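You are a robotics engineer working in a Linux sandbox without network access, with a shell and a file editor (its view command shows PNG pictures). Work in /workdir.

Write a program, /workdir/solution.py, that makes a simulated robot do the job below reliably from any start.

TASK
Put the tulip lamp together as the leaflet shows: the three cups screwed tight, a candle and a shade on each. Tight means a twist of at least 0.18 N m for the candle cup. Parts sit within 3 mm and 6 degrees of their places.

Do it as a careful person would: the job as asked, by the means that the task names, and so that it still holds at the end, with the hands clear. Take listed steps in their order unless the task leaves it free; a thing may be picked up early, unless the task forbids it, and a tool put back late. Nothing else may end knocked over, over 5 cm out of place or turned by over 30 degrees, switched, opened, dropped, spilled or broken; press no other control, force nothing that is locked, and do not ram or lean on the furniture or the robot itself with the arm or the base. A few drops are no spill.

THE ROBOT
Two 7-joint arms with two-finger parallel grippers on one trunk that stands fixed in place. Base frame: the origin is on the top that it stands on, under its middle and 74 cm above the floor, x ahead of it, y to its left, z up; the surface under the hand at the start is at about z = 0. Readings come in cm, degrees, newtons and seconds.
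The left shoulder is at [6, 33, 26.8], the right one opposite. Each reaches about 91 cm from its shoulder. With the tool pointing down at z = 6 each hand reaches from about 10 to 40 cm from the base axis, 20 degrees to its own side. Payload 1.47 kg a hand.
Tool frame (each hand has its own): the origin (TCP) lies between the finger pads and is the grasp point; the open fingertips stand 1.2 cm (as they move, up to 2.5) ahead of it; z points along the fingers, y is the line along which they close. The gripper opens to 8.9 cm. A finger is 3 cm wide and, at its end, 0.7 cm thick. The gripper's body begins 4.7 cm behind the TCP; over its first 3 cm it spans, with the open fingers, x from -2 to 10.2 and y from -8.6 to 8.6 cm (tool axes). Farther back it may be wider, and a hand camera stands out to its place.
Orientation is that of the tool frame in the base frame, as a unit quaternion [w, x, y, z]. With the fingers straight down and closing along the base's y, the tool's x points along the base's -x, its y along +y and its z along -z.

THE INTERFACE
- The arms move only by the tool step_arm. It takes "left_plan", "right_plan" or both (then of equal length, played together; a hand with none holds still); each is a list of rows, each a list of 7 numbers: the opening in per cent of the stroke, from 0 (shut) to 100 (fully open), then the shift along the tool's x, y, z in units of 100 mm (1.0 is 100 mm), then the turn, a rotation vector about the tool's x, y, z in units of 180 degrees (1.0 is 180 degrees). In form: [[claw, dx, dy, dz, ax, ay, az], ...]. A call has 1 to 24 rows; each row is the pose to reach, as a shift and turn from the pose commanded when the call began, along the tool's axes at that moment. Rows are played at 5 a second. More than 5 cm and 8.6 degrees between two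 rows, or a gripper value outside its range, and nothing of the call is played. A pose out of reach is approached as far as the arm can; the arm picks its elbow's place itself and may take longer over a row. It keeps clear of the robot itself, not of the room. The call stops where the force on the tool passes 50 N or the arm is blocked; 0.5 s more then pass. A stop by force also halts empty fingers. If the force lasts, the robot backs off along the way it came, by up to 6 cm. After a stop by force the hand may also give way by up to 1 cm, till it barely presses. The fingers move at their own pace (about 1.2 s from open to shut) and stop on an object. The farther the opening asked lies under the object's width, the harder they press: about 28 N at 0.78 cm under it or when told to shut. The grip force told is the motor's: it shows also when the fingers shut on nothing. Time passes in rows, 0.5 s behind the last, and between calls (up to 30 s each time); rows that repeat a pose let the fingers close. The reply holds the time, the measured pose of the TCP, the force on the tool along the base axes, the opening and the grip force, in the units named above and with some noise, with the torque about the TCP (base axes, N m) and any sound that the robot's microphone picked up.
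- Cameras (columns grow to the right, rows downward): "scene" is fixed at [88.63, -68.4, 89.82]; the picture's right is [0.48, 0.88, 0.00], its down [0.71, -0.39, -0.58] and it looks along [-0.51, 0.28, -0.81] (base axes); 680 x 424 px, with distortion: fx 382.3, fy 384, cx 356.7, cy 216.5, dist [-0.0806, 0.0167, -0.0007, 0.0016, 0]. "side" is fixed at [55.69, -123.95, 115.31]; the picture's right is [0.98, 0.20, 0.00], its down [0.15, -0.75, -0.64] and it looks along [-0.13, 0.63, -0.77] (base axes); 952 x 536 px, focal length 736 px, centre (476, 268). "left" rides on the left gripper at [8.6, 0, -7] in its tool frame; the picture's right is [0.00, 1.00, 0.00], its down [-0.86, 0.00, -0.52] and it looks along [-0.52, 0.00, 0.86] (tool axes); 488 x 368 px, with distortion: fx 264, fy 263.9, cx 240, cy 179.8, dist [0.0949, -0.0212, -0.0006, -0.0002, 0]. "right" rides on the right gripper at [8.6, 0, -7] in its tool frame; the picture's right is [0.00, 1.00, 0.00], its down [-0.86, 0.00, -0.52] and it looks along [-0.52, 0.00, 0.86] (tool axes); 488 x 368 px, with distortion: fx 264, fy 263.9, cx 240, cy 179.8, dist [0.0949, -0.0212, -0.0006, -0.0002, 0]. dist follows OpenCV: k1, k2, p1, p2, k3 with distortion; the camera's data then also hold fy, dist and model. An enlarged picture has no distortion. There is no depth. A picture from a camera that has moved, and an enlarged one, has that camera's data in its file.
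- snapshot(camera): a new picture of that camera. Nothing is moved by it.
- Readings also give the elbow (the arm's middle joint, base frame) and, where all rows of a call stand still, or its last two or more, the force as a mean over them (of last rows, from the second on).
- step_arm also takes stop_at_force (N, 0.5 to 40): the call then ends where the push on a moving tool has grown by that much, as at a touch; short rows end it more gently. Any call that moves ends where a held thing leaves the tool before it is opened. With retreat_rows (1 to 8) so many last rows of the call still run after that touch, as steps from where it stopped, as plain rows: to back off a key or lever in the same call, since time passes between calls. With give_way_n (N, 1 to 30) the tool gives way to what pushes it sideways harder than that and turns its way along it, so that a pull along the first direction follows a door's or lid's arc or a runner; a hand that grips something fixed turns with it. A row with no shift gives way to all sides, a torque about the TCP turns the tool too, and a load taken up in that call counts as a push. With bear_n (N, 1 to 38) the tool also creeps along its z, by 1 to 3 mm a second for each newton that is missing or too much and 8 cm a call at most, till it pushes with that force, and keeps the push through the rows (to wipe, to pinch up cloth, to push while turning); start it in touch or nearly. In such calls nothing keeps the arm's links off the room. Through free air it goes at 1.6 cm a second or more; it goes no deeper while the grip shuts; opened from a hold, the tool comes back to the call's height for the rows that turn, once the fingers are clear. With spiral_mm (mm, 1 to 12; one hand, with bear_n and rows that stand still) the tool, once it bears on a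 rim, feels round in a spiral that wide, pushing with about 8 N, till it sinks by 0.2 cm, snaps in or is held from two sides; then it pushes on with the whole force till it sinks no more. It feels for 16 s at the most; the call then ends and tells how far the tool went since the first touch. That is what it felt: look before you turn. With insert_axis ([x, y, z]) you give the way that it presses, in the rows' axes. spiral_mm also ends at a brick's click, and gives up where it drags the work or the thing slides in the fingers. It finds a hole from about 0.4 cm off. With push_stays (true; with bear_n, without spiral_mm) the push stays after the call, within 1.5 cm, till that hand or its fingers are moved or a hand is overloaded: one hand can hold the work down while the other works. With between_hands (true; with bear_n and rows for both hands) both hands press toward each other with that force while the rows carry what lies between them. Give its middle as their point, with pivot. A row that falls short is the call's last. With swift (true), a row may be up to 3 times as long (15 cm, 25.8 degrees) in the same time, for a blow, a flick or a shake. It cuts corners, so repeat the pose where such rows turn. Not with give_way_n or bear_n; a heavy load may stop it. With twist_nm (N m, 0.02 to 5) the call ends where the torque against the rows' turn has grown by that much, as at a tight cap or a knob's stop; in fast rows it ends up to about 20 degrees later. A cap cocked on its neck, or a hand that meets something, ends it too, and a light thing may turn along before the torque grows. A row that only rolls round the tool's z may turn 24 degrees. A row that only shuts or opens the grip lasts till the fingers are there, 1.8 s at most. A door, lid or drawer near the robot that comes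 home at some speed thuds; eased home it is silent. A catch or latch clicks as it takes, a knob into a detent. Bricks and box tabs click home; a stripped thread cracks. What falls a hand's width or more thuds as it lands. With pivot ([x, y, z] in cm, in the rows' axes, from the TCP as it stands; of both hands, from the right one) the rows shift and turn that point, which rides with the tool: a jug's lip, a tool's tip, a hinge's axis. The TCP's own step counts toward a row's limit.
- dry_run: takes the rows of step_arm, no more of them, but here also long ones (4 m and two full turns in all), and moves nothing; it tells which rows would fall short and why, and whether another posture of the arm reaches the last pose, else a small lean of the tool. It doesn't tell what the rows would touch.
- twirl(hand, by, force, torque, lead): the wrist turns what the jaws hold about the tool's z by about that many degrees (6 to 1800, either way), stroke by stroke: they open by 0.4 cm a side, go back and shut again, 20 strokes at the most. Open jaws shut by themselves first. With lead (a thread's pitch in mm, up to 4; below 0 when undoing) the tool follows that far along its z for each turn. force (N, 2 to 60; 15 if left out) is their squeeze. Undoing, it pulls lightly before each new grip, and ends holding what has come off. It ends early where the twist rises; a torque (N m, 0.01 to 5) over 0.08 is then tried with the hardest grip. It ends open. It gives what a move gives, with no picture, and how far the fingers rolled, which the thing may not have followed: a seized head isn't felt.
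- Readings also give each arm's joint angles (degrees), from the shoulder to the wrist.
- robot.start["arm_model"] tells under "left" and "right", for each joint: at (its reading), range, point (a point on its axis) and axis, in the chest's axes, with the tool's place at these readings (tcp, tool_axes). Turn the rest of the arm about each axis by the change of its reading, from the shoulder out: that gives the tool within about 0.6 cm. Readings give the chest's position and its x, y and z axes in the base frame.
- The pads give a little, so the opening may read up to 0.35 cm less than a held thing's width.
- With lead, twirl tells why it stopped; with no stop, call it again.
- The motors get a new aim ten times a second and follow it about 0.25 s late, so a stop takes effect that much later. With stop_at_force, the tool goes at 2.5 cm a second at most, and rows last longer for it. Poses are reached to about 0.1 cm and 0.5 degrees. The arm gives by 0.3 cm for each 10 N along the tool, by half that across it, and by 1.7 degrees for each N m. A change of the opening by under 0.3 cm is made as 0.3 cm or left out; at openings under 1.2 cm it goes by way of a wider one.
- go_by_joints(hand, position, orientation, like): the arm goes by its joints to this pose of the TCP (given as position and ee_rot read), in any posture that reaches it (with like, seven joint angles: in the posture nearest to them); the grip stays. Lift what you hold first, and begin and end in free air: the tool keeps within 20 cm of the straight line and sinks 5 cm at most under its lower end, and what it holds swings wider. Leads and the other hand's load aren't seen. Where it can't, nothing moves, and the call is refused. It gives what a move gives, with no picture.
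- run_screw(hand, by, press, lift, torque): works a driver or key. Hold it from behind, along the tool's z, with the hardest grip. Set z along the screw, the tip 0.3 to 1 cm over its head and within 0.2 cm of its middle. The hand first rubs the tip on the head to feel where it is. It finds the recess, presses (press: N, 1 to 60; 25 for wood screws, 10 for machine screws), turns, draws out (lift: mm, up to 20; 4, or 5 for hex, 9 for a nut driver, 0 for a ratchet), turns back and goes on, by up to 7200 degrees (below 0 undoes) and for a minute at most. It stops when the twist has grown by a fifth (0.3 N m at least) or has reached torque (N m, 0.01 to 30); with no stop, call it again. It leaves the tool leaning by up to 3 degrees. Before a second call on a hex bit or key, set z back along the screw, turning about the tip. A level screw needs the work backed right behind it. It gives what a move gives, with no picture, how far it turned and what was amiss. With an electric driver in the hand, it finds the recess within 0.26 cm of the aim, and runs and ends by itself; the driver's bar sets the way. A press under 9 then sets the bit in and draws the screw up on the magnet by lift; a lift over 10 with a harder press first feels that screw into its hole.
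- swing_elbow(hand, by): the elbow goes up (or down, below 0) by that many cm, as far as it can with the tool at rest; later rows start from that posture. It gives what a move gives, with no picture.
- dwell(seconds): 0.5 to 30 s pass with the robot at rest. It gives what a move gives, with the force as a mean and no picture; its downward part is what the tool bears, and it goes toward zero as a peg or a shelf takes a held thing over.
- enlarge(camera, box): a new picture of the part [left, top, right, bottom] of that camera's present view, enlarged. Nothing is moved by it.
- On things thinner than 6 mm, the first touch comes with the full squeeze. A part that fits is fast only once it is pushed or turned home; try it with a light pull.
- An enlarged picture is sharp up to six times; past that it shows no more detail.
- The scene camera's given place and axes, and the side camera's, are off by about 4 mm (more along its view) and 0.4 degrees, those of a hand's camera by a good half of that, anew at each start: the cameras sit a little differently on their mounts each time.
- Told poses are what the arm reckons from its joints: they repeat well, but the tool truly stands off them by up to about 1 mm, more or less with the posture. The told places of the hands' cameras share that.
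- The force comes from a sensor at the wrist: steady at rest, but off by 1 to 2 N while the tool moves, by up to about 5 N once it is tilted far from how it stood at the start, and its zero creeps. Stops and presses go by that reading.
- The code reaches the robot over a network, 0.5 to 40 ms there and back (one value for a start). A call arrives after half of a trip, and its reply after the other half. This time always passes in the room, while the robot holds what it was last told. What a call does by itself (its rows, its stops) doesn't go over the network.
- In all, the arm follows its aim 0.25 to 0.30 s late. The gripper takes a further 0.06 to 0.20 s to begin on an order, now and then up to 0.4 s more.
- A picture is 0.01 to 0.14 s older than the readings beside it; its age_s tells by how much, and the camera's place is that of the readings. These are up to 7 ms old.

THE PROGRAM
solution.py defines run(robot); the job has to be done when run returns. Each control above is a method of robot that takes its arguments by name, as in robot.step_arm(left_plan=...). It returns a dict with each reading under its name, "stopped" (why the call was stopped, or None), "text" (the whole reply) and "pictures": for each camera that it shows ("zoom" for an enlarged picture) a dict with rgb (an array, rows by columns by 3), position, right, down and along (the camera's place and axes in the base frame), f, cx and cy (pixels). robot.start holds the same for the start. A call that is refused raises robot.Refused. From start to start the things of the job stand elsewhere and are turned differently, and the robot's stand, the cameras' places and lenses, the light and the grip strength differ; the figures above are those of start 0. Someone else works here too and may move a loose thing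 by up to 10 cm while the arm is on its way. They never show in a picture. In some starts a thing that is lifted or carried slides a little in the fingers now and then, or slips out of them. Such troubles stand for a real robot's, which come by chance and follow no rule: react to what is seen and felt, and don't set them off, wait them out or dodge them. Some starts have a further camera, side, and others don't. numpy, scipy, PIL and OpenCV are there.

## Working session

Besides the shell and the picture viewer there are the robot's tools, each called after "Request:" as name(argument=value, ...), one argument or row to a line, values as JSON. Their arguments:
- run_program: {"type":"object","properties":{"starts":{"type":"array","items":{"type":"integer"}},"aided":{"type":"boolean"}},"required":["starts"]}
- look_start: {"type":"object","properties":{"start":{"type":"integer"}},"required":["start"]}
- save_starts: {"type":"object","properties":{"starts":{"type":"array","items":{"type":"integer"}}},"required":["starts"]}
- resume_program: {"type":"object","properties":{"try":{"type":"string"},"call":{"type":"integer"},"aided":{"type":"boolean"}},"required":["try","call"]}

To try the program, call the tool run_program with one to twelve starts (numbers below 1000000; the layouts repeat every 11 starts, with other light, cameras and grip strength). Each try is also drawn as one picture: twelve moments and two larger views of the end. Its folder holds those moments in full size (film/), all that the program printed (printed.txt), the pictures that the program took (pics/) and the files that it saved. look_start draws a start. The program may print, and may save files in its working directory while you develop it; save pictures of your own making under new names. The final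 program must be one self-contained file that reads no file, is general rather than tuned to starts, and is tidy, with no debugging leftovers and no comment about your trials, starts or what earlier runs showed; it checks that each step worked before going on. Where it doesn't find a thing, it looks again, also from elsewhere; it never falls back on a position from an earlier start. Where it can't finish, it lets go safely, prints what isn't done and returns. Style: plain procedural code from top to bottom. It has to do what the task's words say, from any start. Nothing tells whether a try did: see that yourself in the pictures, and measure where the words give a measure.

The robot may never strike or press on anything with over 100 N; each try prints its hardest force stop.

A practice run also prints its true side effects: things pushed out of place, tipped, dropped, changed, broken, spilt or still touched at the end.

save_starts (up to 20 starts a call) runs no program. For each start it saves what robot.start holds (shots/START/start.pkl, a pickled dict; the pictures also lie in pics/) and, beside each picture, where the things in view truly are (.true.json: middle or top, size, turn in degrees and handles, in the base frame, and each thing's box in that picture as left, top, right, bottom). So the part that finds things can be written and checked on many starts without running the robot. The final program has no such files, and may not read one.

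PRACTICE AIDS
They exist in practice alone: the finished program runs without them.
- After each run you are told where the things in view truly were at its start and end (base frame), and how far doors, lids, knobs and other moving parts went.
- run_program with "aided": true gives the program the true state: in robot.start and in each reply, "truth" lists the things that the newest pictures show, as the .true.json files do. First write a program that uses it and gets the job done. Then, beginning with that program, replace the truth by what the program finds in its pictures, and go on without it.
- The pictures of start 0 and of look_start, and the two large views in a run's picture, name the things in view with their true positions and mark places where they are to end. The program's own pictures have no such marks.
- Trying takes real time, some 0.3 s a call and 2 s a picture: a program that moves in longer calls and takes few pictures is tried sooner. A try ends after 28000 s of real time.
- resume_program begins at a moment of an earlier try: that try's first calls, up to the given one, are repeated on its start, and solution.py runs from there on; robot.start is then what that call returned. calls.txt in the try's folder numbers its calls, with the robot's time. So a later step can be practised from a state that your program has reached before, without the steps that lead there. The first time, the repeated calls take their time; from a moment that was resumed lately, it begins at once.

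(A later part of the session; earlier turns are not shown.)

```bash
cd /workdir && cat src/f_looking.py
```

```text
# ---------------------------------------------------------------- looking round

PARK = (0, 17, 42, 8)
NEAR_SURVEY = [(10, 27, 35, 10), (-20, 30, 38, 45), (-45, 26, 35, 10), (-90, 24, 35, 15)]
FAR_SURVEY = [(-72, 44, 35, 22), (-28, 44, 35, 15), (2, 58, 35, 25), (30, 52, 35, 25)]
SECOND_SURVEY = [(-105, 36, 38, 25), (-85, 52, 36, 35), (-55, 56, 36, 30), (-45, 38, 30, 25), (-12, 42, 32, 30),
                 (15, 64, 34, 45), (42, 40, 32, 25), (70, 24, 36, 15), (-10, 18, 30, -5)]


def polar_pose(hand, bearing, reach, height, lean):
    """A pose by bearing (outwards counts as positive) and reach from the arm's base."""
    bearing *= 1 if hand == "left" else -1
    return arm_base(hand) + reach * heading(bearing) + height * Z, tool_down(bearing, lean)


def picture_size(camera):
    return np.array(world["start"]["pictures"][camera]["rgb"].shape[1::-1])


def enlarged(camera, low, high):
    """The part of the camera's view between two corners, given as shares of its size.

    A hand's camera is placed by the tool's pose, so that what it measures is in the arm's own reckoning."""
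    size = picture_size(camera)
    box = [int(v) for v in np.r_[low * size, high * size]]
    shot = world["robot"].enlarge(camera=camera, box=box)["pictures"]["zoom"]
    if camera in HANDS:
        p, R = tool_pose(camera)
        shot = dict(shot, position=p + R @ world["lens"][camera]["p"])
    return shot


def wide_view(camera, tiled=True):
    if tiled:
        corners = np.array([(0, 0), (0.46, 0), (0, 0.46), (0.46, 0.46)])
        shot = stitched([enlarged(camera, corner, corner + 0.54) for corner in corners])
    else:
        shot = enlarged(camera, np.zeros(2), np.ones(2))
    return view_of(shot, camera, robot_screens(camera))


def close_view(centre, radius):
    """An enlarged picture of a ball, by the working hand's camera."""
    hand = world["hand"]
    (p, R), lens = tool_pose(), world["lens"][hand]
    eye = dict(lens, p=p + R @ lens["p"], R=R @ lens["R"])
    size = picture_size(hand)
    half = np.clip(1.25 * radius * eye["f"] / np.linalg.norm(centre - eye["p"]) / size[1], 1 / 12, 0.5)
    spot = np.clip(project(eye, centre) / size, half, 1 - half)
    return view_of(enlarged(hand, spot - half, spot + half), hand, robot_screens(hand))


def lens_of(hand):
    """The hand's camera in its tool frame."""
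    shot, (p, R) = world["start"]["pictures"][hand], tool_pose(hand)
    return dict(p=(shot["position"] - p) @ R, R=R.T @ np.column_stack([shot["right"], shot["down"], shot["along"]]),
                f=shot["f"], centre=np.array([shot["cx"], shot["cy"]]))


def rest():
    call("dwell", seconds=0.5)


def size_of(t):
    return 10.0 if t["kind"] == "branch" else np.hypot(height_of(t["kind"]) / 2, radius_of(t["kind"]))


def held_things():
    """What the hand holds, in the base frame."""
    if not world["held"]:
        return []
    p, R = tool_pose()
    return [thing(world["held"]["kind"], p + R @ world["held"]["p"], R @ world["held"]["R"])]


def known_things(without=None):
    return [t for t in world["furniture"] + world["lamp"] + world["loose"] if t is not without] + held_things()


def forget(t):
    world["loose"] = [other for other in world["loose"] if other is not t]


def missing_things():
    known = known_things()
    return {kind: count - sum(t["kind"] == kind for t in known) for kind, count in COUNT.items() if kind != "foot"}


def update_map(views):
    """Brings the list of loose things into line with the views."""
    unseen = []
    for t in world["loose"]:
        others = known_things(t)
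        if support(views, [t], others)[1] < 0.6:
            unseen.append(t)
            continue
        fitted = settle(views, [t], others)[0]
        match = support(views, [fitted], others)[0]
        if match > SURE:
            t.update(fitted)
        elif match < 0.42:
            note("the", t["kind"], "is no longer at", t["p"][:2].round(1))
            forget(t)
    missing = missing_things()
    for t in find_all(views, known_things(), missing, [t["kind"] for t in unseen]):
        missing[t["kind"]] -= 1
        earlier = [old for old in unseen if old["kind"] == t["kind"] and level_distance(old["p"], t["p"]) < 12]
        if missing[t["kind"]] < 0 and earlier:
            forget(earlier[0])
        world["loose"].append(t)


def survey_views(poses):
    views = []
    for pose in poses:
        if travel(*polar_pose(world["hand"], *pose)):
            rest()
            views.append(wide_view(world["hand"]))
    return views


def complete_map():
    """Looks from further places for as long as things are missing."""
    idle = "left" if world["hand"] == "right" else "right"
    if max(missing_things().values()) > 0:
        update_map([wide_view(idle)])
    for pose in SECOND_SURVEY:
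        if max(missing_things().values()) > 0:
            views = survey_views([pose])
            if views:
                update_map(views)
    lacking = {kind: count for kind, count in missing_things().items() if count > 0}
    if lacking:
        note("not found:", lacking)


def poses_over(spot, swings):
    """Survey poses from which the camera has this spot well in view."""
    offset = spot - arm_base()
    bearing = azimuth(offset) * (1 if world["hand"] == "left" else -1)
    return [(bearing + swing, np.clip(np.linalg.norm(offset[:2]) - 4, 20, 60), 37, 22) for swing in swings]


def look_for_lost(near):
    """Looks for lost parts, first round this place, then all over the table."""
    for poses in (poses_over(near, (-15, 15)), NEAR_SURVEY + FAR_SURVEY):
        views = survey_views(poses)
        if views:
            update_map(views)
        if max(missing_things().values()) <= 0:
            return
    complete_map()


def measure_foot(views):
    """Looks at the foot from four sides and measures its place, its key's direction and the camera's mount.

    Returns whether the pictures agree; they don't where the foot has been moved meanwhile."""
    lamp, mount, disc_views, key_views = world["lamp"], dict(world["mount"]), [], []
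    spot = lamp[0]["p"]
    for yaw, height in ((-135, 24), (-45, 17), (45, 24), (135, 17)):
        if travel(spot + height * Z, tool_down(azimuth(spot - arm_base()) + yaw)):
            rest()
            disc_views.append(close_view(spot + Z, 6.3))
            key_views.append(close_view(spot + 11 * Z, 2.6))
    if len(disc_views) < 2:
        return False
    foot, *parts = calibrate(views + disc_views, lamp)
    key_views = [mounted(view) for view in key_views]
    others = [thing("pin", foot["p"])] + parts
    keys = [thing("key", foot["p"], turn(Z, yaw)) for yaw in range(0, 180, 5)]
    key = max(keys, key=lambda k: support(key_views, [k], others)[0])
    foot, *parts = calibrate(views + disc_views + key_views, [dict(key, kind="foot")] + parts)
    key = refine(key_views, [dict(foot, kind="key")], freedom([], [5 * Z]), others, foot["p"], (0.1, 0.08, 0.05, 0.05))[0]
    debug("foot", disc_views[-1], [dict(key, kind="foot")], [], foot["p"][:2].round(2), "key along", round(azimuth(key["R"][:, 0]), 1), "mount", (world["mount"][world["hand"]] * [10, 10, 10, 57, 57, 57]).round(2), "match", support(key_views, [key], others)[0], [round(edge_match(view, [foot] + parts)[0], 2) for view in disc_views])
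    if min(edge_match(view, [foot] + parts)[0] for view in disc_views) < 0.5:
        world["mount"] = mount
        return False
    world["lamp"] = [dict(key, kind="foot")] + parts
    return True


def find_foot(views):
    """Finds the bare foot in the views and measures it; returns whether that worked."""
    for some in [views] + [[view] for view in views[::-1]]:
        feet = find_all(some, world["furniture"], dict(foot=1))
        if feet:
            world["lamp"] = calibrate(some, feet)
            return measure_foot(some)
    return False


def choose_hand():
    """Draws both arms in and picks the one nearer to the parts; returns whether any were seen."""
    for hand in HANDS:
        p, R = tool_pose(hand)
        go(p * [1, 1, 0] + max(p[2], 37) * Z, R, hand=hand)
    for bearing in (0, -35):
        for hand in HANDS * 2:
            travel(*polar_pose(hand, bearing, *PARK[1:]), hand=hand)
        rest()
        views = [wide_view(camera) for camera in (*HANDS, "scene")]
        seen = [t for view in views for t in find_all([view], [], {}, ("foot", "block", "shade"))]
        spots = [t["p"] for t in seen if t["kind"] == "foot"] or [t["p"] for t in seen]
        if spots:
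            world["hand"] = min(HANDS, key=lambda h: level_distance(arm_base(h), np.array(spots)).mean())
            return True
    return False


def map_room():
    """Finds the leaflet, the foot and the parts; returns whether the work can begin."""
    if not choose_hand():
        return False
    views = survey_views(NEAR_SURVEY)
    leaflet = find_leaflet(views)
    if leaflet is None:
        views += survey_views([(bearing, 22, 40, 50) for bearing in (-60, -20, 20)])
        leaflet = find_leaflet(views)
    if leaflet is not None:
        world["furniture"] = [leaflet]
        world["wall"] = leaflet["R"][:, 1], leaflet["p"] @ leaflet["R"][:, 1] + 16
    views += survey_views(FAR_SURVEY)
    if not find_foot(views):
        views = survey_views(NEAR_SURVEY + FAR_SURVEY + SECOND_SURVEY[2:7])
        if not find_foot(views):
            return False
    views = [mounted(view) for view in views]
    world["furniture"] = [settle(views, [t], [], 1.5)[0] for t in world["furniture"]]
    update_map(views)
    complete_map()
    world["table"] = cv2.convexHull(np.array([t["p"][:2] for t in room_things()], np.float32))
    return True
```

```bash
cd /workdir && cat src/h_building.py dev/dbg.py dev/lib.py dev/build.sh
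```

```text
# ---------------------------------------------------------------- building

# Heights of the undersides on the middle post; the outer posts' are lower by DROP.
SEAT = dict(stem=2.0, collar=7.2, branch=8.4, dish=11.8, cup=12.2, candle=14.0, shade=14.6)
# Heights of the underside at which a part has to find its way onto or into something.
ENTRIES = dict(stem=(13.4, 11.8, 8.4), collar=(13.4, 11.8, 8.4), branch=(13.4, 11.8), dish=(13.4,), cup=(13.4,),
               candle=(15.8,), shade=(21.6, 15.8))
DROP = 2.4
THREAD = 0.3
# How high over its first entry a part waits while the camera looks, and how high over its seat it is let go.
HOVER = dict(dish=4.3, shade=1.2)
ABOVE_SEAT = dict(stem=0.05, cup=THREAD - 0.05, candle=-0.05, shade=-0.05)
TIGHT = 0.25
# The sideways shifts with which a part that has met a rim feels for its hole.
FEELERS = [reach * heading(a) for reach, step in ((0.12, 60), (0.25, 36)) for a in range(0, 360, step)]


def seat_of(kind, post):
    """Where this part belongs: post 0 is the middle, -1 and 1 are the branch's ends."""
    foot = world["lamp"][0]
    return dict(thing(kind, foot["p"] + post * ARM * foot["R"][:, 0] + (SEAT[kind] - DROP * abs(post)) * Z, foot["R"]),
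                post=post)


def tool_for(part_p, yaw):
    """The tool's pose that has the held part upright at this point, the camera towards yaw."""
    held = world["held"]
    R = tool_down(yaw)
    R = turn_onto(R @ held["R"][:, 2], Z) @ R
    if held["kind"] == "branch":
        R = turn(Z, wrap(2 * (yaw - azimuth(R @ held["R"][:, 0]))) / 2) @ R
    return part_p - R @ held["p"], R


def side_for(post):
    """The camera's side over this post: along the branch, and outwards at its ends."""
    foot = world["lamp"][0]
    along = foot["R"][:, 0]
    return azimuth(along * (post or np.sign(along @ (foot["p"] - arm_base()) + 1e-6)))


def measure_lamp(kind, post):
    """Refits the lamp by what is seen round the place where this part goes on; returns whether it is there."""
    lamp, others = world["lamp"], world["loose"] + held_things()
    pivot = lamp[0]["p"]
    focus = seat_of(kind, post)["p"] * [1, 1, 0] + (ENTRIES[kind][-1 if kind == "shade" else 0] - DROP * abs(post) - 0.9) * Z
    view = close_view(focus, 3.6)
    ways = freedom([0.15 * X, 0.15 * Y], [1.0 * Z] * abs(post))
    view["focus"] = focus, 20 if kind == "branch" else 3.8
    shift = search([view], lamp, level_twists(0.8, 0.08), others)[0]["p"] - pivot
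    swing = np.cross(focus - pivot, shift)[2] / ARM ** 2
    fitted = moved(lamp, np.r_[shift - np.cross(swing * Z, focus - pivot), swing * Z], pivot)
    fitted = refine([view], fitted, ways, others, fitted[0]["p"], (0.12, 0.1, 0.06, 0.06))
    match = edge_match(view, fitted, others)[0]
    if kind in ("dish", "cup"):
        view["focus"] = focus + shift + 0.3 * Z, 0.85
        debug("prelamp", None, [], [], (fitted[0]["p"] - pivot).round(2), round(azimuth(fitted[0]["R"][:, 0]), 1))
        fitted = refine([view], fitted, ways / 2, others, fitted[0]["p"], (0.12, 0.08, 0.05))
    debug("lamp", view, fitted, others, match, (fitted[0]["p"] - pivot).round(2), round(azimuth(fitted[0]["R"][:, 0]), 1))
    if match > 0.5:
        world["lamp"] = fitted
    return match > 0.5


def find_lamp_again():
    """Looks for the lamp round the place where it was, and measures it anew."""
    lamp, others = world["lamp"], world["furniture"] + held_things()
    pivot = lamp[0]["p"]
    views = survey_views(poses_over(pivot, (-25, 0, 25)))
    if not views:
        return
    shift = search(views, lamp[:2], level_twists(12, 0.25), others)[0]["p"] - pivot
    turned = [moved(lamp, np.r_[shift, np.radians(a) * Z], pivot) for a in range(-90, 90, 3)]
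    lamp = max(turned, key=lambda things: support(views, things, others)[0]) if len(lamp) > 3 else turned[30]
    lamp = refine(views, lamp, freedom([X, Y], [3 * Z] * (len(lamp) > 3)), others, lamp[0]["p"])
    note("the lamp seems to stand at", lamp[0]["p"][:2].round(1))
    if support(views, lamp, others)[0] > 0.45:
        world["lamp"] = lamp
        update_map(views)
        if len(lamp) <= 3 and np.linalg.norm(shift) > 0.7:
            put_down(0)
            measure_foot([])


def part_height():
    return held_things()[0]["p"][2]


def lower_to(height, entries):
    """Lowers the held part, slowly wherever it may meet something, till it is there or stopped."""
    p, _ = tool_pose()
    start, levels = part_height(), []
    level = start
    while level > height + 1e-3:
        careful = any(-0.3 < level - entry < 0.75 for entry in (*entries, height))
        level = max(height, level - (0.11 if careful else 0.45))
        levels.append(level)
    for first in range(0, len(levels), 24):
        here, axes = tool_pose()
        shifts = [(p + (level - start) * Z - here) @ axes / 10 for level in levels[first:first + 24]]
        rows = [[world["claw"][world["hand"]], *map(float, shift), 0, 0, 0] for shift in shifts]
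        if call("step_arm", **{world["hand"] + "_plan": rows}, stop_at_force=4)["stopped"]:
            return


def bear_down():
    """Pushes lightly on the held part and gives way sideways, so that a chamfer can guide it."""
    rows = [[world["claw"][world["hand"]], 0, 0, 0, 0, 0, 0]] * 8
    call("step_arm", **{world["hand"] + "_plan": rows}, bear_n=6, give_way_n=2)


def insert(goal, entries):
    """Lowers the held part to the goal height, feeling round where it meets a rim; returns whether it got there."""
    width, R = world["held"]["width"], tool_pose()[1]
    stuck_at, tries = np.inf, []
    while True:
        lower_to(goal, entries)
        debug("lower", None, [], [], world["reading"]["stopped"] is None, "short", round(part_height() - goal, 2), read("wrist_force").round(1), held_things()[0]["p"].round(2))
        if holds(width) and part_height() > goal + 0.15:
            bear_down()
            debug("bear", None, [], [], world["reading"]["stopped"], "short", round(part_height() - goal, 2), read("wrist_force").round(1), held_things()[0]["p"].round(2))
        if not holds(width) or part_height() < goal + 0.2:
            return holds(width)
        if part_height() < stuck_at - 0.4:
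            stuck_at, tries = part_height(), [tool_pose()[0] + shift + 0.45 * Z for shift in FEELERS]
        elif tries:
            go(tries.pop(0), R, 0.3)
        else:
            return False


def place(kind, post):
    """Takes the held part to its post and lowers it there; returns whether it was let go over the post."""
    held = world["held"]
    entries = [entry - DROP * abs(post) for entry in ENTRIES[kind]]
    for _ in range(4):
        spot = seat_of(kind, post)["p"] * [1, 1, 0]
        arrived = travel(*tool_for(spot + (entries[0] + HOVER.get(kind, 3.5)) * Z, side_for(post)))
        if not still_held():
            return level_distance(tool_pose()[0], spot) < 3
        if not arrived:
            continue
        rest()
        if not measure_held() or abs(held["R"][2, 2]) < 0.975 or abs(middle(held)[0]) > 0.9:
            note("the", kind, "does not sit well in the fingers")
            break
        if not measure_lamp(kind, post):
            find_lamp_again()
            if not still_held():
                return False
            continue
        seat = seat_of(kind, post)
        go(*tool_for(seat["p"] * [1, 1, 0] + (entries[0] + 0.7) * Z + world.get("bias", 0), side_for(post)), 1.0)
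        home = insert(seat["p"][2] + ABOVE_SEAT.get(kind, 0.03), entries)
        if home or not holds(held["width"]):
            world["held"] = None
            set_opening(held["width"] + 1.4)
            return True
        note("the", kind, "did not go down")
        go(tool_pose()[0] + (entries[0] + 2 - part_height()) * Z, None, 1.0)
    put_down(0)
    return False


def tighten(post):
    """Screws down the cup that stands on this post's thread; returns whether the twist rose as asked."""
    hand, (height, width) = world["hand"], STRAIGHT_GRIP["cup"]
    p, R = seat_of("cup", post)["p"] + (THREAD + height + fingertip(width)) * Z, tool_down(side_for(post))
    if np.linalg.norm(tool_pose()[0] - p) > 1.0:
        set_opening(width + 1.4)
        if not travel(p + 6 * Z, R):
            return False
    if go(p, R, 0.5, stop_at_force=8):
        return False
    for _ in range(3):
        reply = call("twirl", hand=hand, by=1800, lead=1.0, torque=TIGHT)
        world["claw"][hand] = float(np.clip(100 * read("opening") / STROKE, 0, 100))
        note("the cup was turned by", reply.get("fingers rolled"), "degrees:", reply["stopped"])
        if "torque" in str(reply["stopped"]):
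            return True
    return False


def track_lamp(seat):
    """Refits the whole lamp, which may have been nudged, or turned a little about this seat."""
    view, others = wide_view(world["hand"], tiled=False), world["loose"] + [seat]
    turning = 12 * (len(world["lamp"]) > 3)
    lamp = search([view], world["lamp"], level_twists(1.2, 0.15, range(-turning, turning + 1)), others, seat["p"])
    lamp = refine([view], lamp, freedom([0.3 * X, 0.3 * Y], [0.1 * turning * Z]), others, seat["p"])
    debug("track", view, lamp, others, edge_match(view, lamp, others)[0], (lamp[0]["p"] - world["lamp"][0]["p"]).round(2), round(azimuth(lamp[0]["R"][:, 0]), 1))
    if edge_match(view, lamp, others)[0] > 0.5:
        world["lamp"] = lamp


def fit_on_post(kind, post):
    """The part as a close picture shows it on its post, or None if it doesn't show there."""
    seat, others = seat_of(kind, post), known_things()
    view = close_view(middle(seat), size_of(seat) + 1.2)
    ways = freedom([0.05 * X, 0.05 * Y, 0.3 * Z], [0.7 * X, 0.7 * Y] + [2 * Z] * (kind == "branch"))
    part = refine([view], [seat], ways, others, seat["p"])[0]
    match = edge_match(view, [part], others)[0]
    debug("seat", view, [part], others, match, (part["p"] - seat["p"]).round(2), round(angle_between(part["R"][:, 2], Z), 1))
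    if match > 0.68:
        return part
    view = close_view(middle(seat) + 2 * Z, size_of(seat) + 4.5)
    rises = [dict(seat, p=seat["p"] + rise * Z) for rise in np.arange(0, ENTRIES[kind][0] - SEAT[kind] + 0.3, 0.3)]
    fits = [refine([view], search([view], [t], level_twists(0.3, 0.1), others), ways * 4, others)[0] for t in rises]
    best = max(fits, key=lambda t: edge_match(view, [t], others)[0])
    other_match = edge_match(view, [best], others)[0]
    debug("seat2", view, [best], others, other_match, (best["p"] - seat["p"]).round(2), round(angle_between(best["R"][:, 2], Z), 1))
    if other_match > max(0.55, match + 0.08):
        return best
    return part if match > 0.5 else None


def inspect(kind, post):
    """Lifts the open hand and looks at a post, from further sides if need be; returns the part on it, or None."""
    p, R = tool_pose()
    top = max(SEAT[kind] + height_of(kind), ENTRIES["dish"][0]) - DROP * abs(post)
    p[2] = max(top + 5, p[2] + 2)
    go(p, R, 1.5)
    for swing in (0, 70, -70):
        if swing == 0 or travel(p + 3 * Z, tool_down(side_for(post) + swing)):
            rest()
            track_lamp(seat_of(kind, post))
            part = fit_on_post(kind, post)
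            if part:
                return part
    return None


def take_off(part, post):
    """Grips a part that is stuck on its post and lifts it clear; returns whether it came off."""
    height, width = STRAIGHT_GRIP[part["kind"]]
    p, R = part["p"] + (height + fingertip(width)) * Z, tool_down(side_for(post))
    lift = (ENTRIES[part["kind"]][0] - DROP * abs(post) + 2 - part["p"][2]) * Z
    set_opening(width + 1.6)
    go(p * [1, 1, 0] + tool_pose()[0][2] * Z, R, 1.0)
    if not go(p, R, 0.5, stop_at_force=6) and close_on(part, width) and not go(p + lift, R, 0.6, stop_at_force=7):
        return True
    world["held"] = None
    set_opening(width + 1.6)
    go(p + lift + 4 * Z, R, 1.5)
    return False


def secure(kind, post, slack):
    """Checks a part that was let go, and tightens it if it is a cup; returns "seated", "stuck" or "off"."""
    def rise():
        return part["p"][2] - seat_of(kind, post)["p"][2] if part else np.inf

    tight = kind == "cup" and np.linalg.norm(tool_pose()[0] - seat_of(kind, post)["p"]) < 4.8 and tighten(post)
    part = inspect(kind, post)
    for _ in range(2):
        if kind == "cup" and rise() < 0.6 and (not tight or rise() > 0.2):
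            tight = tighten(post)
            part = inspect(kind, post)
    seat = seat_of(kind, post)
    if part is None:
        note("the", kind, "is not on the lamp")
        world["lost_near"] = seat["p"]
        return "off"
    if rise() > (0.6 if tight else slack) or angle_between(part["R"][:, 2], Z) > 5 or (kind == "cup" and not tight):
        note("the", kind, "is not seated: it stands", round(rise(), 2), "cm high")
        return "off" if take_off(part, post) else "stuck"
    world.update(lamp=world["lamp"] + [seat], lost_near=None)
    if kind == "branch":
        swing = np.radians(wrap(2 * (azimuth(part["R"][:, 0]) - azimuth(seat["R"][:, 0]))) / 2)
        world["lamp"] = moved(world["lamp"], np.r_[0, 0, 0, swing * Z], seat["p"])
    return "seated"


def build(kind, post):
    """Gets one part onto the lamp; returns whether it is seated there."""
    for attempt in range(6):
        in_hand = still_held() and world["held"]["kind"] == kind
        if not in_hand and not fetch(kind):
            return False
        state = secure(kind, post, 0.3 + 0.1 * attempt) if place(kind, post) else "off"
        if state != "off":
            return state == "seated"
    return False


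def assemble(steps):
    """Works through the steps, striking off each one that is done."""
    while steps and debug_state(steps) and build(*steps[0]):
        note("the {} is on post {}".format(*steps.pop(0)))


def run(robot):
    start = robot.start
    world.update(robot=robot, start=start, reading=start, model=start["arm_model"], hand="left", held=None,
                 chest=np.array(start["chest position"]), claw=dict(left=100.0, right=100.0), mount={},
                 wall=None, furniture=[], lamp=[], loose=[], lost_near=None)
    world["lens"] = {hand: lens_of(hand) for hand in HANDS}
    world["fixtures"] = [thing("trunk", [0, 0, 0])] + [thing("column", arm_base(hand)) for hand in HANDS]
    steps = [("stem", 0), ("collar", 0), ("branch", 0)]
    steps += [(kind, post) for kind in ("dish", "cup", "candle") for post in (0, -1, 1)]
    steps += [("shade", post) for post in (-1, 1, 0)]
    try:
        if not map_room():
            print("Not done: the lamp's foot was not found.")
            return
        assemble(steps)
    except robot.Refused as refusal:
        note("the robot refused a call:", refusal)
    put_down(0)
    travel(*polar_pose(world["hand"], *PARK))
    print("Not done: " + ", ".join(f"{kind} on post {post}" for kind, post in steps) if steps else "The lamp is together.")


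# ---- development only
import pickle, os
def debug(tag, view, things, others, *words):
    n = world["dbg"] = world.get("dbg", 0) + 1
    note(f"  [{n}]", tag, things[0]["kind"] if things else "", *[round(float(w), 2) if isinstance(w, float) else w for w in words])
    if view is not None:
        im = view["rgb"][:, :, ::-1].copy()
        for u, v in project(view, edges(view, things, others)[0]):
            cv2.circle(im, (int(round(u)), int(round(v))), 0, (0, 255, 0), -1)
        cv2.imwrite(f"d{n:03d}_{tag}.jpg", im, [1, 92])
        keep = {k: v for k, v in view.items() if k in ("f", "centre", "camera", "told", "screens", "p", "R", "focus")}
        keep["png"] = cv2.imencode(".png", view["rgb"])[1]
        pickle.dump(dict(tag=tag, view=keep, things=things, others=others, tool=tool_pose(), mount=world["mount"], opening=float(read("opening")), time=world["reading"]["time"]), open(f"d{n:03d}.pkl", "wb"))
def note(*words):
    import time
    with open("log.txt", "a") as f:
        print(f"{world['reading']['time']:7.1f} ", *words, file=f)
def debug_state(steps):
    keep = {k: v for k, v in world.items() if k not in ("robot", "start")}
    keep["reading"] = {k: v for k, v in world["reading"].items() if k != "pictures"}
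    keep["start"] = dict(pictures={c: dict(rgb=np.zeros(p["rgb"].shape[:2], bool)) for c, p in world["start"]["pictures"].items()})
    pickle.dump((keep, list(steps)), open(f"state{15 - len(steps):02d}.pkl", "wb"))
    return len(steps) > world.get("stop_at", 0)
def debug_load(path):
    keep, old = pickle.load(open(path, "rb"))
    keep.pop("reading")
    world.update(keep)
    return old
_run = run
def run(robot):
    if robot.start["time"] < 5:
        return _run(robot)
    world.update(robot=robot, reading=robot.start)
    exec(RESUME, dict(globals(), robot=robot))
import sys,json,glob,os,pickle,time
import numpy as np, cv2
def load(parts='abcde'):
    ns={}
    for f in sorted(glob.glob('/workdir/src/*.py')):
        if os.path.basename(f)[0] in parts: exec(compile(open(f).read(),f,'exec'),ns)
    return ns
NS=load('abcdefgh'); globals().update({k:v for k,v in NS.items() if not k.startswith('__')})
world.update(mount={},fixtures=[thing('trunk',[0,0,0]),thing('column',[6,33,0]),thing('column',[6,-33,0])],furniture=[],lamp=[],loose=[],held=None,wall=None)
RM=np.array([[0,1,0],[-0.855,0,-0.518],[-0.518,0,0.855]]).T
def shot_of(f):
    c=json.load(open(f[:-4]+'.json')); c['rgb']=cv2.imread(f)[:,:,::-1].copy(); return c
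def tool_of(c):
    R=np.column_stack([c['right'],c['down'],c['along']])@RM.T
    return np.array(c['position'])-R@[8.6,0,-7],R
def survey_views(run):
    fs=sorted(glob.glob(f'{run}/pics/*_zoom.png')); out=[]
    for i in range(0,len(fs),4):
        s=stitched([shot_of(f) for f in fs[i:i+4]])
        if out and np.allclose(s['position'],out[-1]['told'][0],atol=.1): continue
        out.append(view_of(s,'hand',finger_solids(*tool_of(s),8.89)))
    return out
KIND={'red stem':'stem','brass collar':'collar','brass branch':'branch','drip dish':'dish','white candle':'candle','tulip shade':'shade','candle cup':'cup','candle block':'block','lamp leaflet':'leaflet','lamp foot':'foot'}
def truth_things(run):
    out=[]
    for t in json.load(open(run+'/truth.json')):
        k=KIND[t['name']]; R=turn(Z,t['yaw']); p=np.array(t['centre'])*[1,1,0]
        out.append(dict(thing(k,p,R),tilt=t['tilt'],raw=t))
    return out
def draw(view,things,others=(),scale=1,img=None,col=(0,255,0)):
    im=cv2.resize(view['rgb'][:,:,::-1],None,fx=scale,fy=scale,interpolation=cv2.INTER_CUBIC) if img is None else img
    for t in things:
        P,N,sh=edges(view,[t],[o for o in list(things)+list(others) if o is not t])
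        for u,v in (project(view,P)+.5)*scale-.5: cv2.circle(im,(int(round(u)),int(round(v))),0 if scale<2 else 1,col,-1)
    return im
def logged_views(run):
    L=json.load(open(run+'/log.json')); fs=sorted(glob.glob(f'{run}/pics/*_zoom.png')); out=[]
    world.update(model=L['model'],chest=np.array(L['chest']))
    for i,e in enumerate(L['log']):
        world['reading']=dict(e['reading'],time=0)
        s=stitched([shot_of(f) for f in fs[4*i:4*i+4]])
        out.append(view_of(s,e['camera'],robot_screens(e['camera'])))
    return out
def setup(s):
    run=f'runs/012_start{s}' if isinstance(s,int) else f'runs/011_start{s}'
    T=truth_things(run); sg=[t for t in T if t['kind']=='foot'][0]['p'][1]>0
    L=json.load(open('runs/012_start%d/log.json'%(2 if sg else 1))); hand='left' if sg else 'right'
    world.update(model=L['model'],chest=np.array(L['chest']),hand=hand,reading=dict(L['log'][0]['reading'],time=0))
    F=pickle.load(open(run+'/found.pkl','rb'))
    lf=F[0]; world.update(furniture=[lf],lamp=[F[1]],loose=F[2:],wall=(lf['R'][:,1],lf['p']@lf['R'][:,1]+16))
def dbg_load(f):
    d=pickle.load(open(f,'rb')); k=d['view']; world['mount']=d['mount']
    p,R=k['told']
    shot=dict(rgb=cv2.imdecode(k['png'],1),f=k['f'],cx=k['centre'][0],cy=k['centre'][1],position=p,right=R[:,0],down=R[:,1],along=R[:,2])
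    v=view_of(shot,k['camera'],k['screens'])
    if 'focus' in k: v['focus']=k['focus']
    d['view']=v; return d
cd /workdir; (for f in src/*.py; do cat $f; echo; echo; done; cat dev/dbg.py; echo "RESUME = r'''"; cat dev/resume.py; echo "'''") > solution.py; python -c "import solution"; wc -l solution.py
```

```bash
cd /workdir && cat src/c_pictures.py
```

```text
# ---------------------------------------------------------------- pictures

def view_of(shot, camera, screens):
    """A picture without distortion, with its camera's pose; screens are solids that hide part of it."""
    R = np.column_stack([shot["right"], shot["down"], shot["along"]])
    view = dict(rgb=shot["rgb"], f=shot["f"], centre=np.array([shot["cx"], shot["cy"]]), camera=camera,
                told=(np.array(shot["position"], float), R), screens=screens)
    view["inside"] = shot.get("inside", np.ones(shot["rgb"].shape[:2], bool))
    smooth = cv2.GaussianBlur(np.sqrt(shot["rgb"].astype(np.float32) + 12) * 22, (0, 0), 1.1)
    gx, gy = (cv2.Sobel(smooth, cv2.CV_32F, *order, scale=1 / 8) for order in ((1, 0), (0, 1)))
    view["tensor"] = np.dstack([(gx * gx).mean(2), (gx * gy).mean(2), (gy * gy).mean(2)])
    xx, xy, yy = cv2.split(view["tensor"])
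    view["grain"] = max(0.6, 2.2 * float(np.sqrt(np.percentile((xx + yy)[view["inside"]], 20))))
    view["lines"] = np.dstack([xx - yy, 2 * xy]) / (xx + yy + (2 * view["grain"]) ** 2)[:, :, None]
    return mounted(view)


def mounted(view):
    """Corrects the told pose of a view by what has been measured of its camera's mount."""
    (p, R), mount = view["told"], world["mount"].get(view["camera"], np.zeros(6))
    view.update(p=p + R @ mount[:3], R=R @ Rotation.from_rotvec(mount[3:]).as_matrix())
    return view


def project(view, points):
    local = (points - view["p"]) @ view["R"]
    return local[..., :2] / np.maximum(local[..., 2:], 0.5) * view["f"] + view["centre"]


def point_at(view, pixel, height):
    """The point at this height that shows at this pixel."""
    ray = view["R"] @ np.r_[(pixel - view["centre"]) / view["f"], 1]
    return view["p"] + ray * (height - view["p"][2]) / min(ray[2], -0.05)


def sample(image, pixels):
    """The image's values at these pixels; zero outside it."""
    column, row = np.moveaxis(np.round(pixels).astype(int), -1, 0)
    inside = (column >= 0) & (row >= 0) & (column < image.shape[1]) & (row < image.shape[0])
    values = image[row * inside, column * inside]
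    return values * inside.reshape(inside.shape + (1,) * (image.ndim - 2))


def silhouette(view, solids):
    mask = np.zeros(view["rgb"].shape[:2], np.uint8)
    for solid in solids:
        rings = hull_rings(solid)
        depths = ((rings - view["p"]) @ view["R"][:, 2] - 1.0)[:, :, None]
        for a, b, depth_a, depth_b in zip(rings, rings[1:], depths, depths[1:]):
            cut = a + (b - a) * depth_a / (depth_a - depth_b + 1e-9)
            corners = np.vstack([a, b, cut])[np.vstack([depth_a, depth_b, -depth_a * depth_b])[:, 0] > 0]
            if len(corners) > 2:
                pixels = project(view, corners).round().astype(np.int32)
                cv2.fillConvexPoly(mask, cv2.convexHull(pixels), 1)
    return mask > 0


def thickness(mask):
    """For each pixel of the mask, its distance from the nearest one outside."""
    return cv2.distanceTransform(mask.astype(np.uint8), cv2.DIST_L2, 5)


def grown(mask, pixels):
    """The mask widened by so many pixels, or narrowed where that is negative."""
    return thickness(~mask) <= pixels if pixels > 0 else thickness(mask) > -pixels


def stitched(shots):
    """One picture from enlarged tiles of the same view."""
    f = max(shot["f"] for shot in shots)
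    corners = np.array([(np.array(corner) - [s["cx"], s["cy"]]) * f / s["f"]
                        for s in shots for corner in ((0, 0), s["rgb"].shape[1::-1])])
    centre, size = -corners.min(0), tuple(np.ptp(corners, axis=0).astype(int))
    total = np.zeros((size[1], size[0], 4), np.float32)
    for s in shots:
        rows, columns = s["rgb"].shape[:2]
        weight = np.outer(np.bartlett(rows), np.bartlett(columns))[:, :, None] ** 2
        tile = (np.dstack([s["rgb"], np.ones((rows, columns))]) * weight).astype(np.float32)
        scale = f / s["f"]
        total += cv2.warpAffine(tile, np.c_[scale * np.eye(2), centre - scale * np.array([s["cx"], s["cy"]])], size)
    rgb = (total[:, :, :3] / np.maximum(total[:, :, 3:], 1e-20)).clip(0, 255).astype(np.uint8)
    inside = cv2.erode((total[:, :, 3] > 0).astype(np.uint8), np.ones((9, 9)), borderValue=0) > 0
    return dict(shots[0], rgb=rgb, f=f, cx=centre[0], cy=centre[1], inside=inside)


# ---------------------------------------------------------------- fitting shapes to edges

def lathe_edges(solid, eye, spacing):
    profile = solid["profile"]
    runs = np.roll(profile, -1, 0) - profile
    normals = unit(runs[:, ::-1] * [1, -1])
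    away, bearing = np.hypot(eye[0], eye[1]) + 1e-9, np.arctan2(eye[1], eye[0])
    pieces = []
    for i, (r, z) in enumerate(profile):
        if r > 0:
            around = np.linspace(0, 2 * np.pi, int(6.3 * r / spacing) + 3, endpoint=False)
            faces = normals[[i - 1, i]]
            facing = faces[:, :1] * (away * np.cos(around - bearing) - r) + faces[:, 1:] * (eye[2] - z) > 0
            around = around[facing.any(0) if i in solid["creases"] else facing[0] != facing[1]]
            cos, sin = np.cos(around), np.sin(around)
            pieces.append(np.column_stack([r * cos, r * sin, z + 0 * cos, -sin, cos, 0 * cos]))
        if normals[i, 0] > 0.01:
            cosine = (r - normals[i, 1] * (eye[2] - z) / normals[i, 0]) / away
            count = int(np.linalg.norm(runs[i]) / spacing) + 1
            for side in (-1, 1) if abs(cosine) < 1 else ():
                around = bearing + side * np.arccos(cosine)
                plane = np.array([[np.cos(around), np.sin(around), 0], Z])
                points = (profile[i] + np.outer((np.arange(count) + 0.5) / count, runs[i])) @ plane
                pieces.append(np.hstack([points, np.tile(unit(runs[i]) @ plane, (count, 1))]))
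    return np.vstack(pieces)


def box_edges(solid, eye, spacing):
    half, axes = solid["half"], np.eye(3)
    eye = eye - half[2] * Z
    pieces = [np.zeros((0, 6))]
    for i, j, k in ((0, 1, 2), (1, 2, 0), (2, 0, 1)):
        count = int(2 * half[i] / spacing) + 1
        line = np.outer((np.arange(count) + 0.5) / count * 2 - 1, half[i] * axes[i]) + half[2] * Z
        for a, b in ((-1, -1), (-1, 1), (1, -1), (1, 1)):
            if a * eye[j] > half[j] or b * eye[k] > half[k]:
                points = line + a * half[j] * axes[j] + b * half[k] * axes[k]
                pieces.append(np.hstack([points, np.tile(axes[i], (count, 1))]))
    return np.vstack(pieces)


def hidden(points, eye, solids):
    """Which of the points lie behind or in the solids."""
    behind = np.zeros(len(points), bool)
    rays = unit(eye - points)
    lengths = np.linalg.norm(eye - points, axis=1)
    for solid in solids:
        half = solid["half"] - 0.02
        start, ray = (points - solid["p"]) @ solid["R"] - solid["half"][2] * Z, rays @ solid["R"] + 1e-9
        a, b = (-half - start) / ray, (half - start) / ray
        near, far = np.maximum(np.minimum(a, b).max(1), 0), np.minimum(np.maximum(a, b).min(1), lengths)
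        through = np.flatnonzero((far > near) & ~behind)
        if "profile" in solid and len(through):
            steps = np.linspace(near[through], far[through], int(8 * half.max()) % 64 + 24)
            x, y, z = np.moveaxis(start[through] + steps[:, :, None] * ray[through], -1, 0)
            cells = np.stack([np.hypot(x, y) * 40, (z + solid["half"][2]) * 40 + 1], -1)
            through = through[sample(solid["section"], cells).any(0)]
        behind[through] = True
    return behind


def in_line(solids, eye, target, radius):
    """The solids that may stand between the eye and a ball."""
    if not solids:
        return []
    centres = np.array([s["p"] + s["R"][:, 2] * s["half"][2] for s in solids])
    reach = np.linalg.norm([s["half"] for s in solids], axis=1) + radius
    line = eye - target
    nearest = target + np.outer(np.clip((centres - target) @ line / (line @ line), 0, 1), line)
    return [s for s, near in zip(solids, np.linalg.norm(centres - nearest, axis=1) < reach) if near]


def distance_seen(view, things):
    return np.linalg.norm(view.get("focus", [middle(things[0])])[0] - view["p"])


def edges(view, things, others=()):
    """The things' edges that the view can show: points, their normals in the picture, and their share of all."""
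    solids = solids_of(things)
    corners = project(view, np.vstack([hull_rings(s, 6).reshape(-1, 3) for s in solids]))
    if (corners.max(0) < 0).any() or (corners.min(0) > view["rgb"].shape[1::-1]).any():
        return np.zeros((0, 3)), np.zeros((0, 2)), 0.0
    spacing = max(0.08, 3.0 * distance_seen(view, things) / view["f"])
    pieces = []
    for s in solids:
        local = (lathe_edges if "profile" in s else box_edges)(s, (view["p"] - s["p"]) @ s["R"], spacing)
        pieces.append(np.hstack([local[:, :3] @ s["R"].T + s["p"], local[:, 3:] @ s["R"].T]))
    found = np.vstack(pieces)
    if "focus" in view:
        found = found[np.linalg.norm(found[:, :3] - view["focus"][0], axis=1) < view["focus"][1]]
    found = found[~hidden(found[:, :3], view["p"], solids)]
    whole = max(len(found), 1)
    found = found[sample(view["inside"], project(view, found[:, :3])) & ((found[:, :3] - view["p"]) @ view["R"][:, 2] > 2)]
    if len(found):
        centre = found[:, :3].mean(0)
        radius = np.linalg.norm(found[:, :3] - centre, axis=1).max()
        screens = in_line(view["screens"] + solids_of(others), view["p"], centre, radius)
        found = found[~hidden(found[:, :3], view["p"], screens)]
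    points = found[:, :3]
    along = unit(project(view, points + 0.01 * found[:, 3:]) - project(view, points))
    return points, along[:, ::-1] * [-1, 1], len(found) / whole


def agreement(view, pixels, normals):
    """From -1 to 1: how well the picture shows edges with these normals at these pixels."""
    doubled = np.column_stack([normals[:, 0] ** 2 - normals[:, 1] ** 2, 2 * normals[:, 0] * normals[:, 1]])
    return (sample(view["lines"], pixels) * doubled).sum(-1)


def moved(things, twist, pivot):
    """The things after a shift twist[:3] and a turn twist[3:] (radians) about the pivot."""
    R = Rotation.from_rotvec(twist[3:]).as_matrix()
    return [dict(t, p=pivot + twist[:3] + R @ (t["p"] - pivot), R=R @ t["R"]) for t in things]


def level_twists(reach, step, turns=(0,)):
    """A grid of moves over the table."""
    shifts = np.arange(-round(reach / step), round(reach / step) + 1) * step
    return np.array([(x, y, 0, 0, 0, np.radians(a)) for x in shifts for y in shifts for a in turns])


def search(views, things, twists, others=(), pivot=None):
    """The things after that one of the twists which lays their edges best on the pictures."""
    pivot = middle(things[0]) if pivot is None else pivot
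    turns = Rotation.from_rotvec(twists[:, 3:]).as_matrix().transpose(0, 2, 1)
    scores = -1e-3 * np.linalg.norm(twists, axis=1)
    for view in views:
        points, normals, _ = edges(view, things, others)
        every = len(points) // 100 + 1
        placed = (points[::every] - pivot) @ turns + pivot + twists[:, None, :3]
        scores += every * agreement(view, project(view, placed), normals[::every]).sum(1)
    return moved(things, twists[scores.argmax()], pivot)


def edge_offsets(view, points, normals, reach):
    """How far, in pixels along its normal, the picture's edge lies from each point, and a weight for that."""
    steps = np.linspace(-reach, reach, int(4 * reach) + 1)
    at = (project(view, points)[:, None] + steps[:, None] * normals[:, None]).astype(np.float32)
    xx, xy, yy = np.moveaxis(cv2.remap(view["tensor"], at, None, cv2.INTER_LINEAR), -1, 0)
    across = normals[:, :1] ** 2 * xx + 2 * normals[:, :1] * normals[:, 1:] * xy + normals[:, 1:] ** 2 * yy
    strength = np.sqrt(np.maximum(across, 0))
    before, here, after = strength[:, :-2], strength[:, 1:-1], strength[:, 2:]
    straight = (across / (xx + yy + 1e-6))[:, 1:-1] ** 4
    worth = ((here >= before) & (here > after)) * straight * here ** 2 / (here ** 2 + (4 * view["grain"]) ** 2)
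    worth = worth * np.exp(-2 * (steps[1:-1] / reach) ** 2)
    best = np.arange(len(points)), worth.argmax(1)
    fine = (after - before)[best] / np.maximum((2 * here - before - after)[best], 1e-6) / 2
    return steps[1:-1][best[1]] + fine.clip(-0.5, 0.5) * (steps[1] - steps[0]), worth[best]


def edge_equations(view, things, others, reach):
    """Weighted equations g @ (shift of the point) = offset that would bring the edges onto the picture's."""
    points, normals, _ = edges(view, things, others)
    if len(points) == 0:
        return points, points, np.zeros(0)
    depth = (points - view["p"]) @ view["R"][:, 2]
    offsets, weights = edge_offsets(view, points, normals, max(2.5, reach * view["f"] / np.median(depth)))
    g = np.einsum("nkc,nc->nk", project(view, points[:, None] + 0.01 * np.eye(3)) - project(view, points)[:, None], normals) / 0.01
    scale = np.sqrt(weights) / (1.0 + 0.05 * view["f"] / depth)
    return points, g * scale[:, None], offsets * scale


def freedom(shifts=(), turns=()):
    """The ways in which a fit may move a thing: shifts in cm and turns in degrees, each as far as is likely."""
    return np.array([np.r_[s, 0, 0, 0] for s in shifts] + [np.r_[0, 0, 0, np.radians(t)] for t in turns])


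def refine(views, things, ways, others=(), pivot=None, reaches=(0.25, 0.15, 0.1, 0.08)):
    """The things, moved in the given ways till their edges lie on those in the pictures."""
    pivot = middle(things[0]) if pivot is None else pivot
    amounts = np.zeros(len(ways))
    for reach in reaches:
        twist = amounts @ ways
        rows, offsets = [np.eye(len(ways))], [-amounts]
        for view in views:
            points, g, offset = edge_equations(view, moved(things, twist, pivot), others, reach)
            rows.append(np.hstack([g, np.cross(points - pivot - twist[:3], g)]) @ ways.T)
            offsets.append(offset)
        amounts = amounts + np.linalg.lstsq(np.vstack(rows), np.concatenate(offsets), rcond=None)[0]
    return moved(things, amounts @ ways, pivot)


def edge_match(view, things, others=()):
    """How well the picture shows the things' edges (0 to 1), and what share of them is in view."""
    points, normals, share = edges(view, things, others)
    if len(points) < 8:
        return 0.0, 0.0
    slack = 0.5 + 0.04 * view["f"] / distance_seen(view, things)
    pixels = project(view, points) + np.array([-slack, 0, slack])[:, None, None] * normals
    return float(agreement(view, pixels, normals).max(0).mean()), share


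def calibrate(views, things):
    """Fits the mount of the views' camera together with the level place of things that they all show."""
    camera, pivot = views[0]["camera"], things[0]["p"]
    likely = np.r_[[0.25] * 3, [np.radians(0.3)] * 3]
    ways = freedom([X, Y])
    for reach in (0.6, 0.4, 0.3, 0.2, 0.15, 0.1, 0.08, 0.08):
        mount = world["mount"].get(camera, np.zeros(6))
        rows, offsets = [np.eye(8)], [np.r_[-mount / likely, 0, 0]]
        for view in views:
            points, g, offset = edge_equations(mounted(view), things, (), reach)
            own = -np.hstack([g @ view["R"], np.cross(points - view["p"], g) @ view["R"]]) * likely
            rows.append(np.hstack([own, g[:, :2]]) * 0.3)
            offsets.append(offset * 0.3)
        change = np.linalg.lstsq(np.vstack(rows), np.concatenate(offsets), rcond=None)[0]
        world["mount"][camera] = mount + change[:6] * likely
        things = moved(things, change[6:] @ ways, pivot)
    for view in views:
        mounted(view)
    return things
```

```bash
cd /workdir && tail -30 runs/020_start32/log.txt; grep -n "" runs/020_start32/calls.txt | sed -n 1,3p; wc -l runs/020_start32/calls.txt; ls runs/020_start32; tail -30 runs/020_start29/log.txt
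```

```text
   55.2    [1] foot foot [35.62 28.07] key along 43.5 mount [-2.67  1.25 -0.73 -0.35 -0.06 -0.13] match 0.86 [0.93, 0.93, 0.93, 0.91]
   55.2  taking the stem at [27.2 -8.5  2.6] lean 0
   76.1    [2] confirm stem 0.86 1.0 [-0.03  0.02  0.  ]
   80.5    [3] confirm stem 0.89 1.0 [-0.02  0.05  0.  ]
   88.1    [4] held stem 0.83 0.83 [-0.11  0.    6.92] (array([ 0.03, -0.02,  6.91]), array([-0. ,  0.7, -0. ])) (array([ 0.05, -0.01,  6.89]), array([-0.1,  0.8, -0. ]))
   88.1    [5] lamp foot 0.87 [0.03 0.06 0.  ] 43.5
   98.7    [6] lower  False short 3.46 [ 0.1 -0.2 -1.4] [35.66 28.2   5.51]
  100.9    [7] bear  None short 1.29 [-0.2  0.1 -0.9] [35.64 28.17  3.34]
  102.7    [8] lower  True short 0.03 [ 0.  -0.4 -0.2] [35.63 28.17  2.08]
  106.9    [9] track foot 0.87 [-0.02  0.02  0.  ] 43.5
  106.9    [10] seat stem 0.81 [-0.02 -0.01  0.07] 0.2
  106.9  the stem is on post 0
  106.9  taking the collar at [41.7 54.   0.6] lean 0
  111.1    [11] confirm collar 0.96 1.0 [-0.02 -0.04  0.  ]
  115.2    [12] confirm collar 0.96 1.0 [-0.01 -0.01  0.  ]
  122.5    [13] held collar 0.89 0.89 [-0.07  0.    2.69] (array([-0.05, -0.02,  2.68]), array([ 0.1, -0.1,  0. ])) (array([-0.02, -0.03,  2.65]), array([ 0.3,  0.1, -0. ]))
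  122.5    [14] lamp foot 0.91 [0.02 0.04 0.  ] 43.5
  132.8    [15] lower  True short 0.0 [ 0.  -0.5  0.2] [35.53 28.13  7.23]
  136.8    [16] track foot 0.85 [-0.02 -0.1   0.  ] 43.5
  136.8    [17] seat collar 0.9 [-0.05  0.01  0.09] 0.1
  136.8  the collar is on post 0
  136.8  taking the branch at [38.5 15.5  1.7] lean 0
  141.4    [18] confirm branch 0.76 0.96 [-0.  0.  0.]
  145.6    [19] confirm branch 0.81 0.95 [-0.03 -0.03  0.  ]
  148.8  the branch has slipped out
1:1 1.4 s step_arm
2:2 2.5 s step_arm
3:3 6.2 s go_by_joints
178 runs/020_start32/calls.txt
calls.txt
d001.pkl
d001_foot.jpg
d002.pkl
d002_confirm.jpg
d003.pkl
d003_confirm.jpg
d004.pkl
d004_held.jpg
d005.pkl
d005_lamp.jpg
d009.pkl
d009_track.jpg
d010.pkl
d010_seat.jpg
d011.pkl
d011_confirm.jpg
d012.pkl
d012_confirm.jpg
d013.pkl
d013_held.jpg
d014.pkl
d014_lamp.jpg
d016.pkl
d016_track.jpg
d017.pkl
d017_seat.jpg
d018.pkl
d018_confirm.jpg
d019.pkl
d019_confirm.jpg
film
film.png
log.txt
pics
printed.txt
solution.py
state00.pkl
state01.pkl
state02.pkl
  587.5    [73] confirm cup 0.94 1.0 [-0.03  0.03  0.  ]
  597.8    [74] held cup 0.84 0.84 [-0.04 -0.01  3.82] (array([-0.04, -0.05,  3.83]), array([0., 0., 0.])) (array([-0.05, -0.05,  3.83]), array([-0.,  0.,  0.]))
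  597.8    [75] prelamp  [-0.01 -0.01  0.  ] 136.9
  597.8    [76] lamp foot 0.76 [-0.04  0.    0.  ] 137.0
  603.1    [77] lower  False short 0.05 [-0.4 -1.4 -0.2] [ 29.28 -22.33  10.1 ]
  679.9  the cup was turned by 1082.0 degrees: the twist at the wrist rose to the torque asked for
  682.3    [78] track foot 0.82 [-0.05  0.15  0.  ] 136.8
  682.3    [79] seat cup 0.92 [-0.02 -0.03  0.01] 0.1
  682.3  the cup is on post 1
  682.3  taking the candle at [ 51.  -39.    3.5] lean 0
  688.8    [80] confirm candle 0.95 1.0 [-0.03 -0.01  0.  ]
  694.2    [81] confirm candle 0.79 1.0 [-0.01  0.03  0.  ]
  701.5    [82] held candle 0.84 0.82 [0.   0.01 6.47] (array([0.04, 0.04, 6.48]), array([-0.4,  0.4,  0. ])) (array([0.03, 0.05, 6.52]), array([-0.7,  0.7,  0. ]))
  701.5    [83] lamp foot 0.84 [-0.03 -0.02  0.  ] 136.8
  707.2    [84] lower  True short 0.07 [ 0.9  0.1 -0.3] [ 35.54 -28.01  14.02]
  710.7    [85] track foot 0.8 [0.07 0.01 0.  ] 137.3
  710.7    [86] seat candle 0.91 [0.   0.01 0.1 ] 0.1
  710.7  the candle is on post 0
  710.7  taking the candle at [ 49.2 -54.3   3.5] lean 0
  715.7    [87] confirm candle 0.95 1.0 [-0.03  0.    0.  ]
  721.0    [88] confirm candle 0.82 1.0 [0. 0. 0.]
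  727.0    [89] held candle 0.8 0.81 [0.04 0.02 6.47] (array([ 0.1 , -0.05,  6.46]), array([ 0.5,  0.8, -0. ])) (array([ 0.1 , -0.07,  6.48]), array([0.7, 1. , 0. ]))
  727.0    [90] lamp foot 0.81 [-0.01 -0.    0.  ] 137.2
  732.8    [91] lower  True short 0.03 [2.1 2.2 0.2] [ 41.74 -33.85  11.58]
  736.4    [92] track foot 0.74 [-0.04  0.01  0.  ] 137.0
  736.4    [93] seat candle 0.92 [ 0.01 -0.03  0.09] 0.3
  736.4  the candle is on post -1
  736.4  taking the candle at [ 15.8 -24.1   1. ] lean -35
  742.4    [94] confirm candle 0.9 1.0 [-0.03 -0.04  0.  ]
  742.4  could not take the candle: no room for the hand
```

```bash
cd /workdir && cat runs/020_start32/calls.txt | cut -c1-150 | sed -n 150,260p
```

```text
150 156.8 s enlarge
151 156.8 s enlarge
152 156.8 s enlarge
153 156.9 s enlarge
154 161.0 s go_by_joints
155 162.1 s dwell
156 162.1 s enlarge
157 162.1 s enlarge
158 162.2 s enlarge
159 162.2 s enlarge
160 163.7 s go_by_joints
161 164.7 s dwell
162 164.7 s enlarge
163 164.8 s enlarge
164 164.8 s enlarge
165 164.8 s enlarge
166 167.4 s go_by_joints
167 168.4 s dwell
168 168.4 s enlarge
169 168.5 s enlarge
170 168.5 s enlarge
171 168.6 s enlarge
172 170.0 s go_by_joints
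173 171.1 s dwell
174 171.1 s enlarge
175 171.1 s enlarge
176 171.2 s enlarge
177 171.2 s enlarge
178 173.9 s go_by_joints
```

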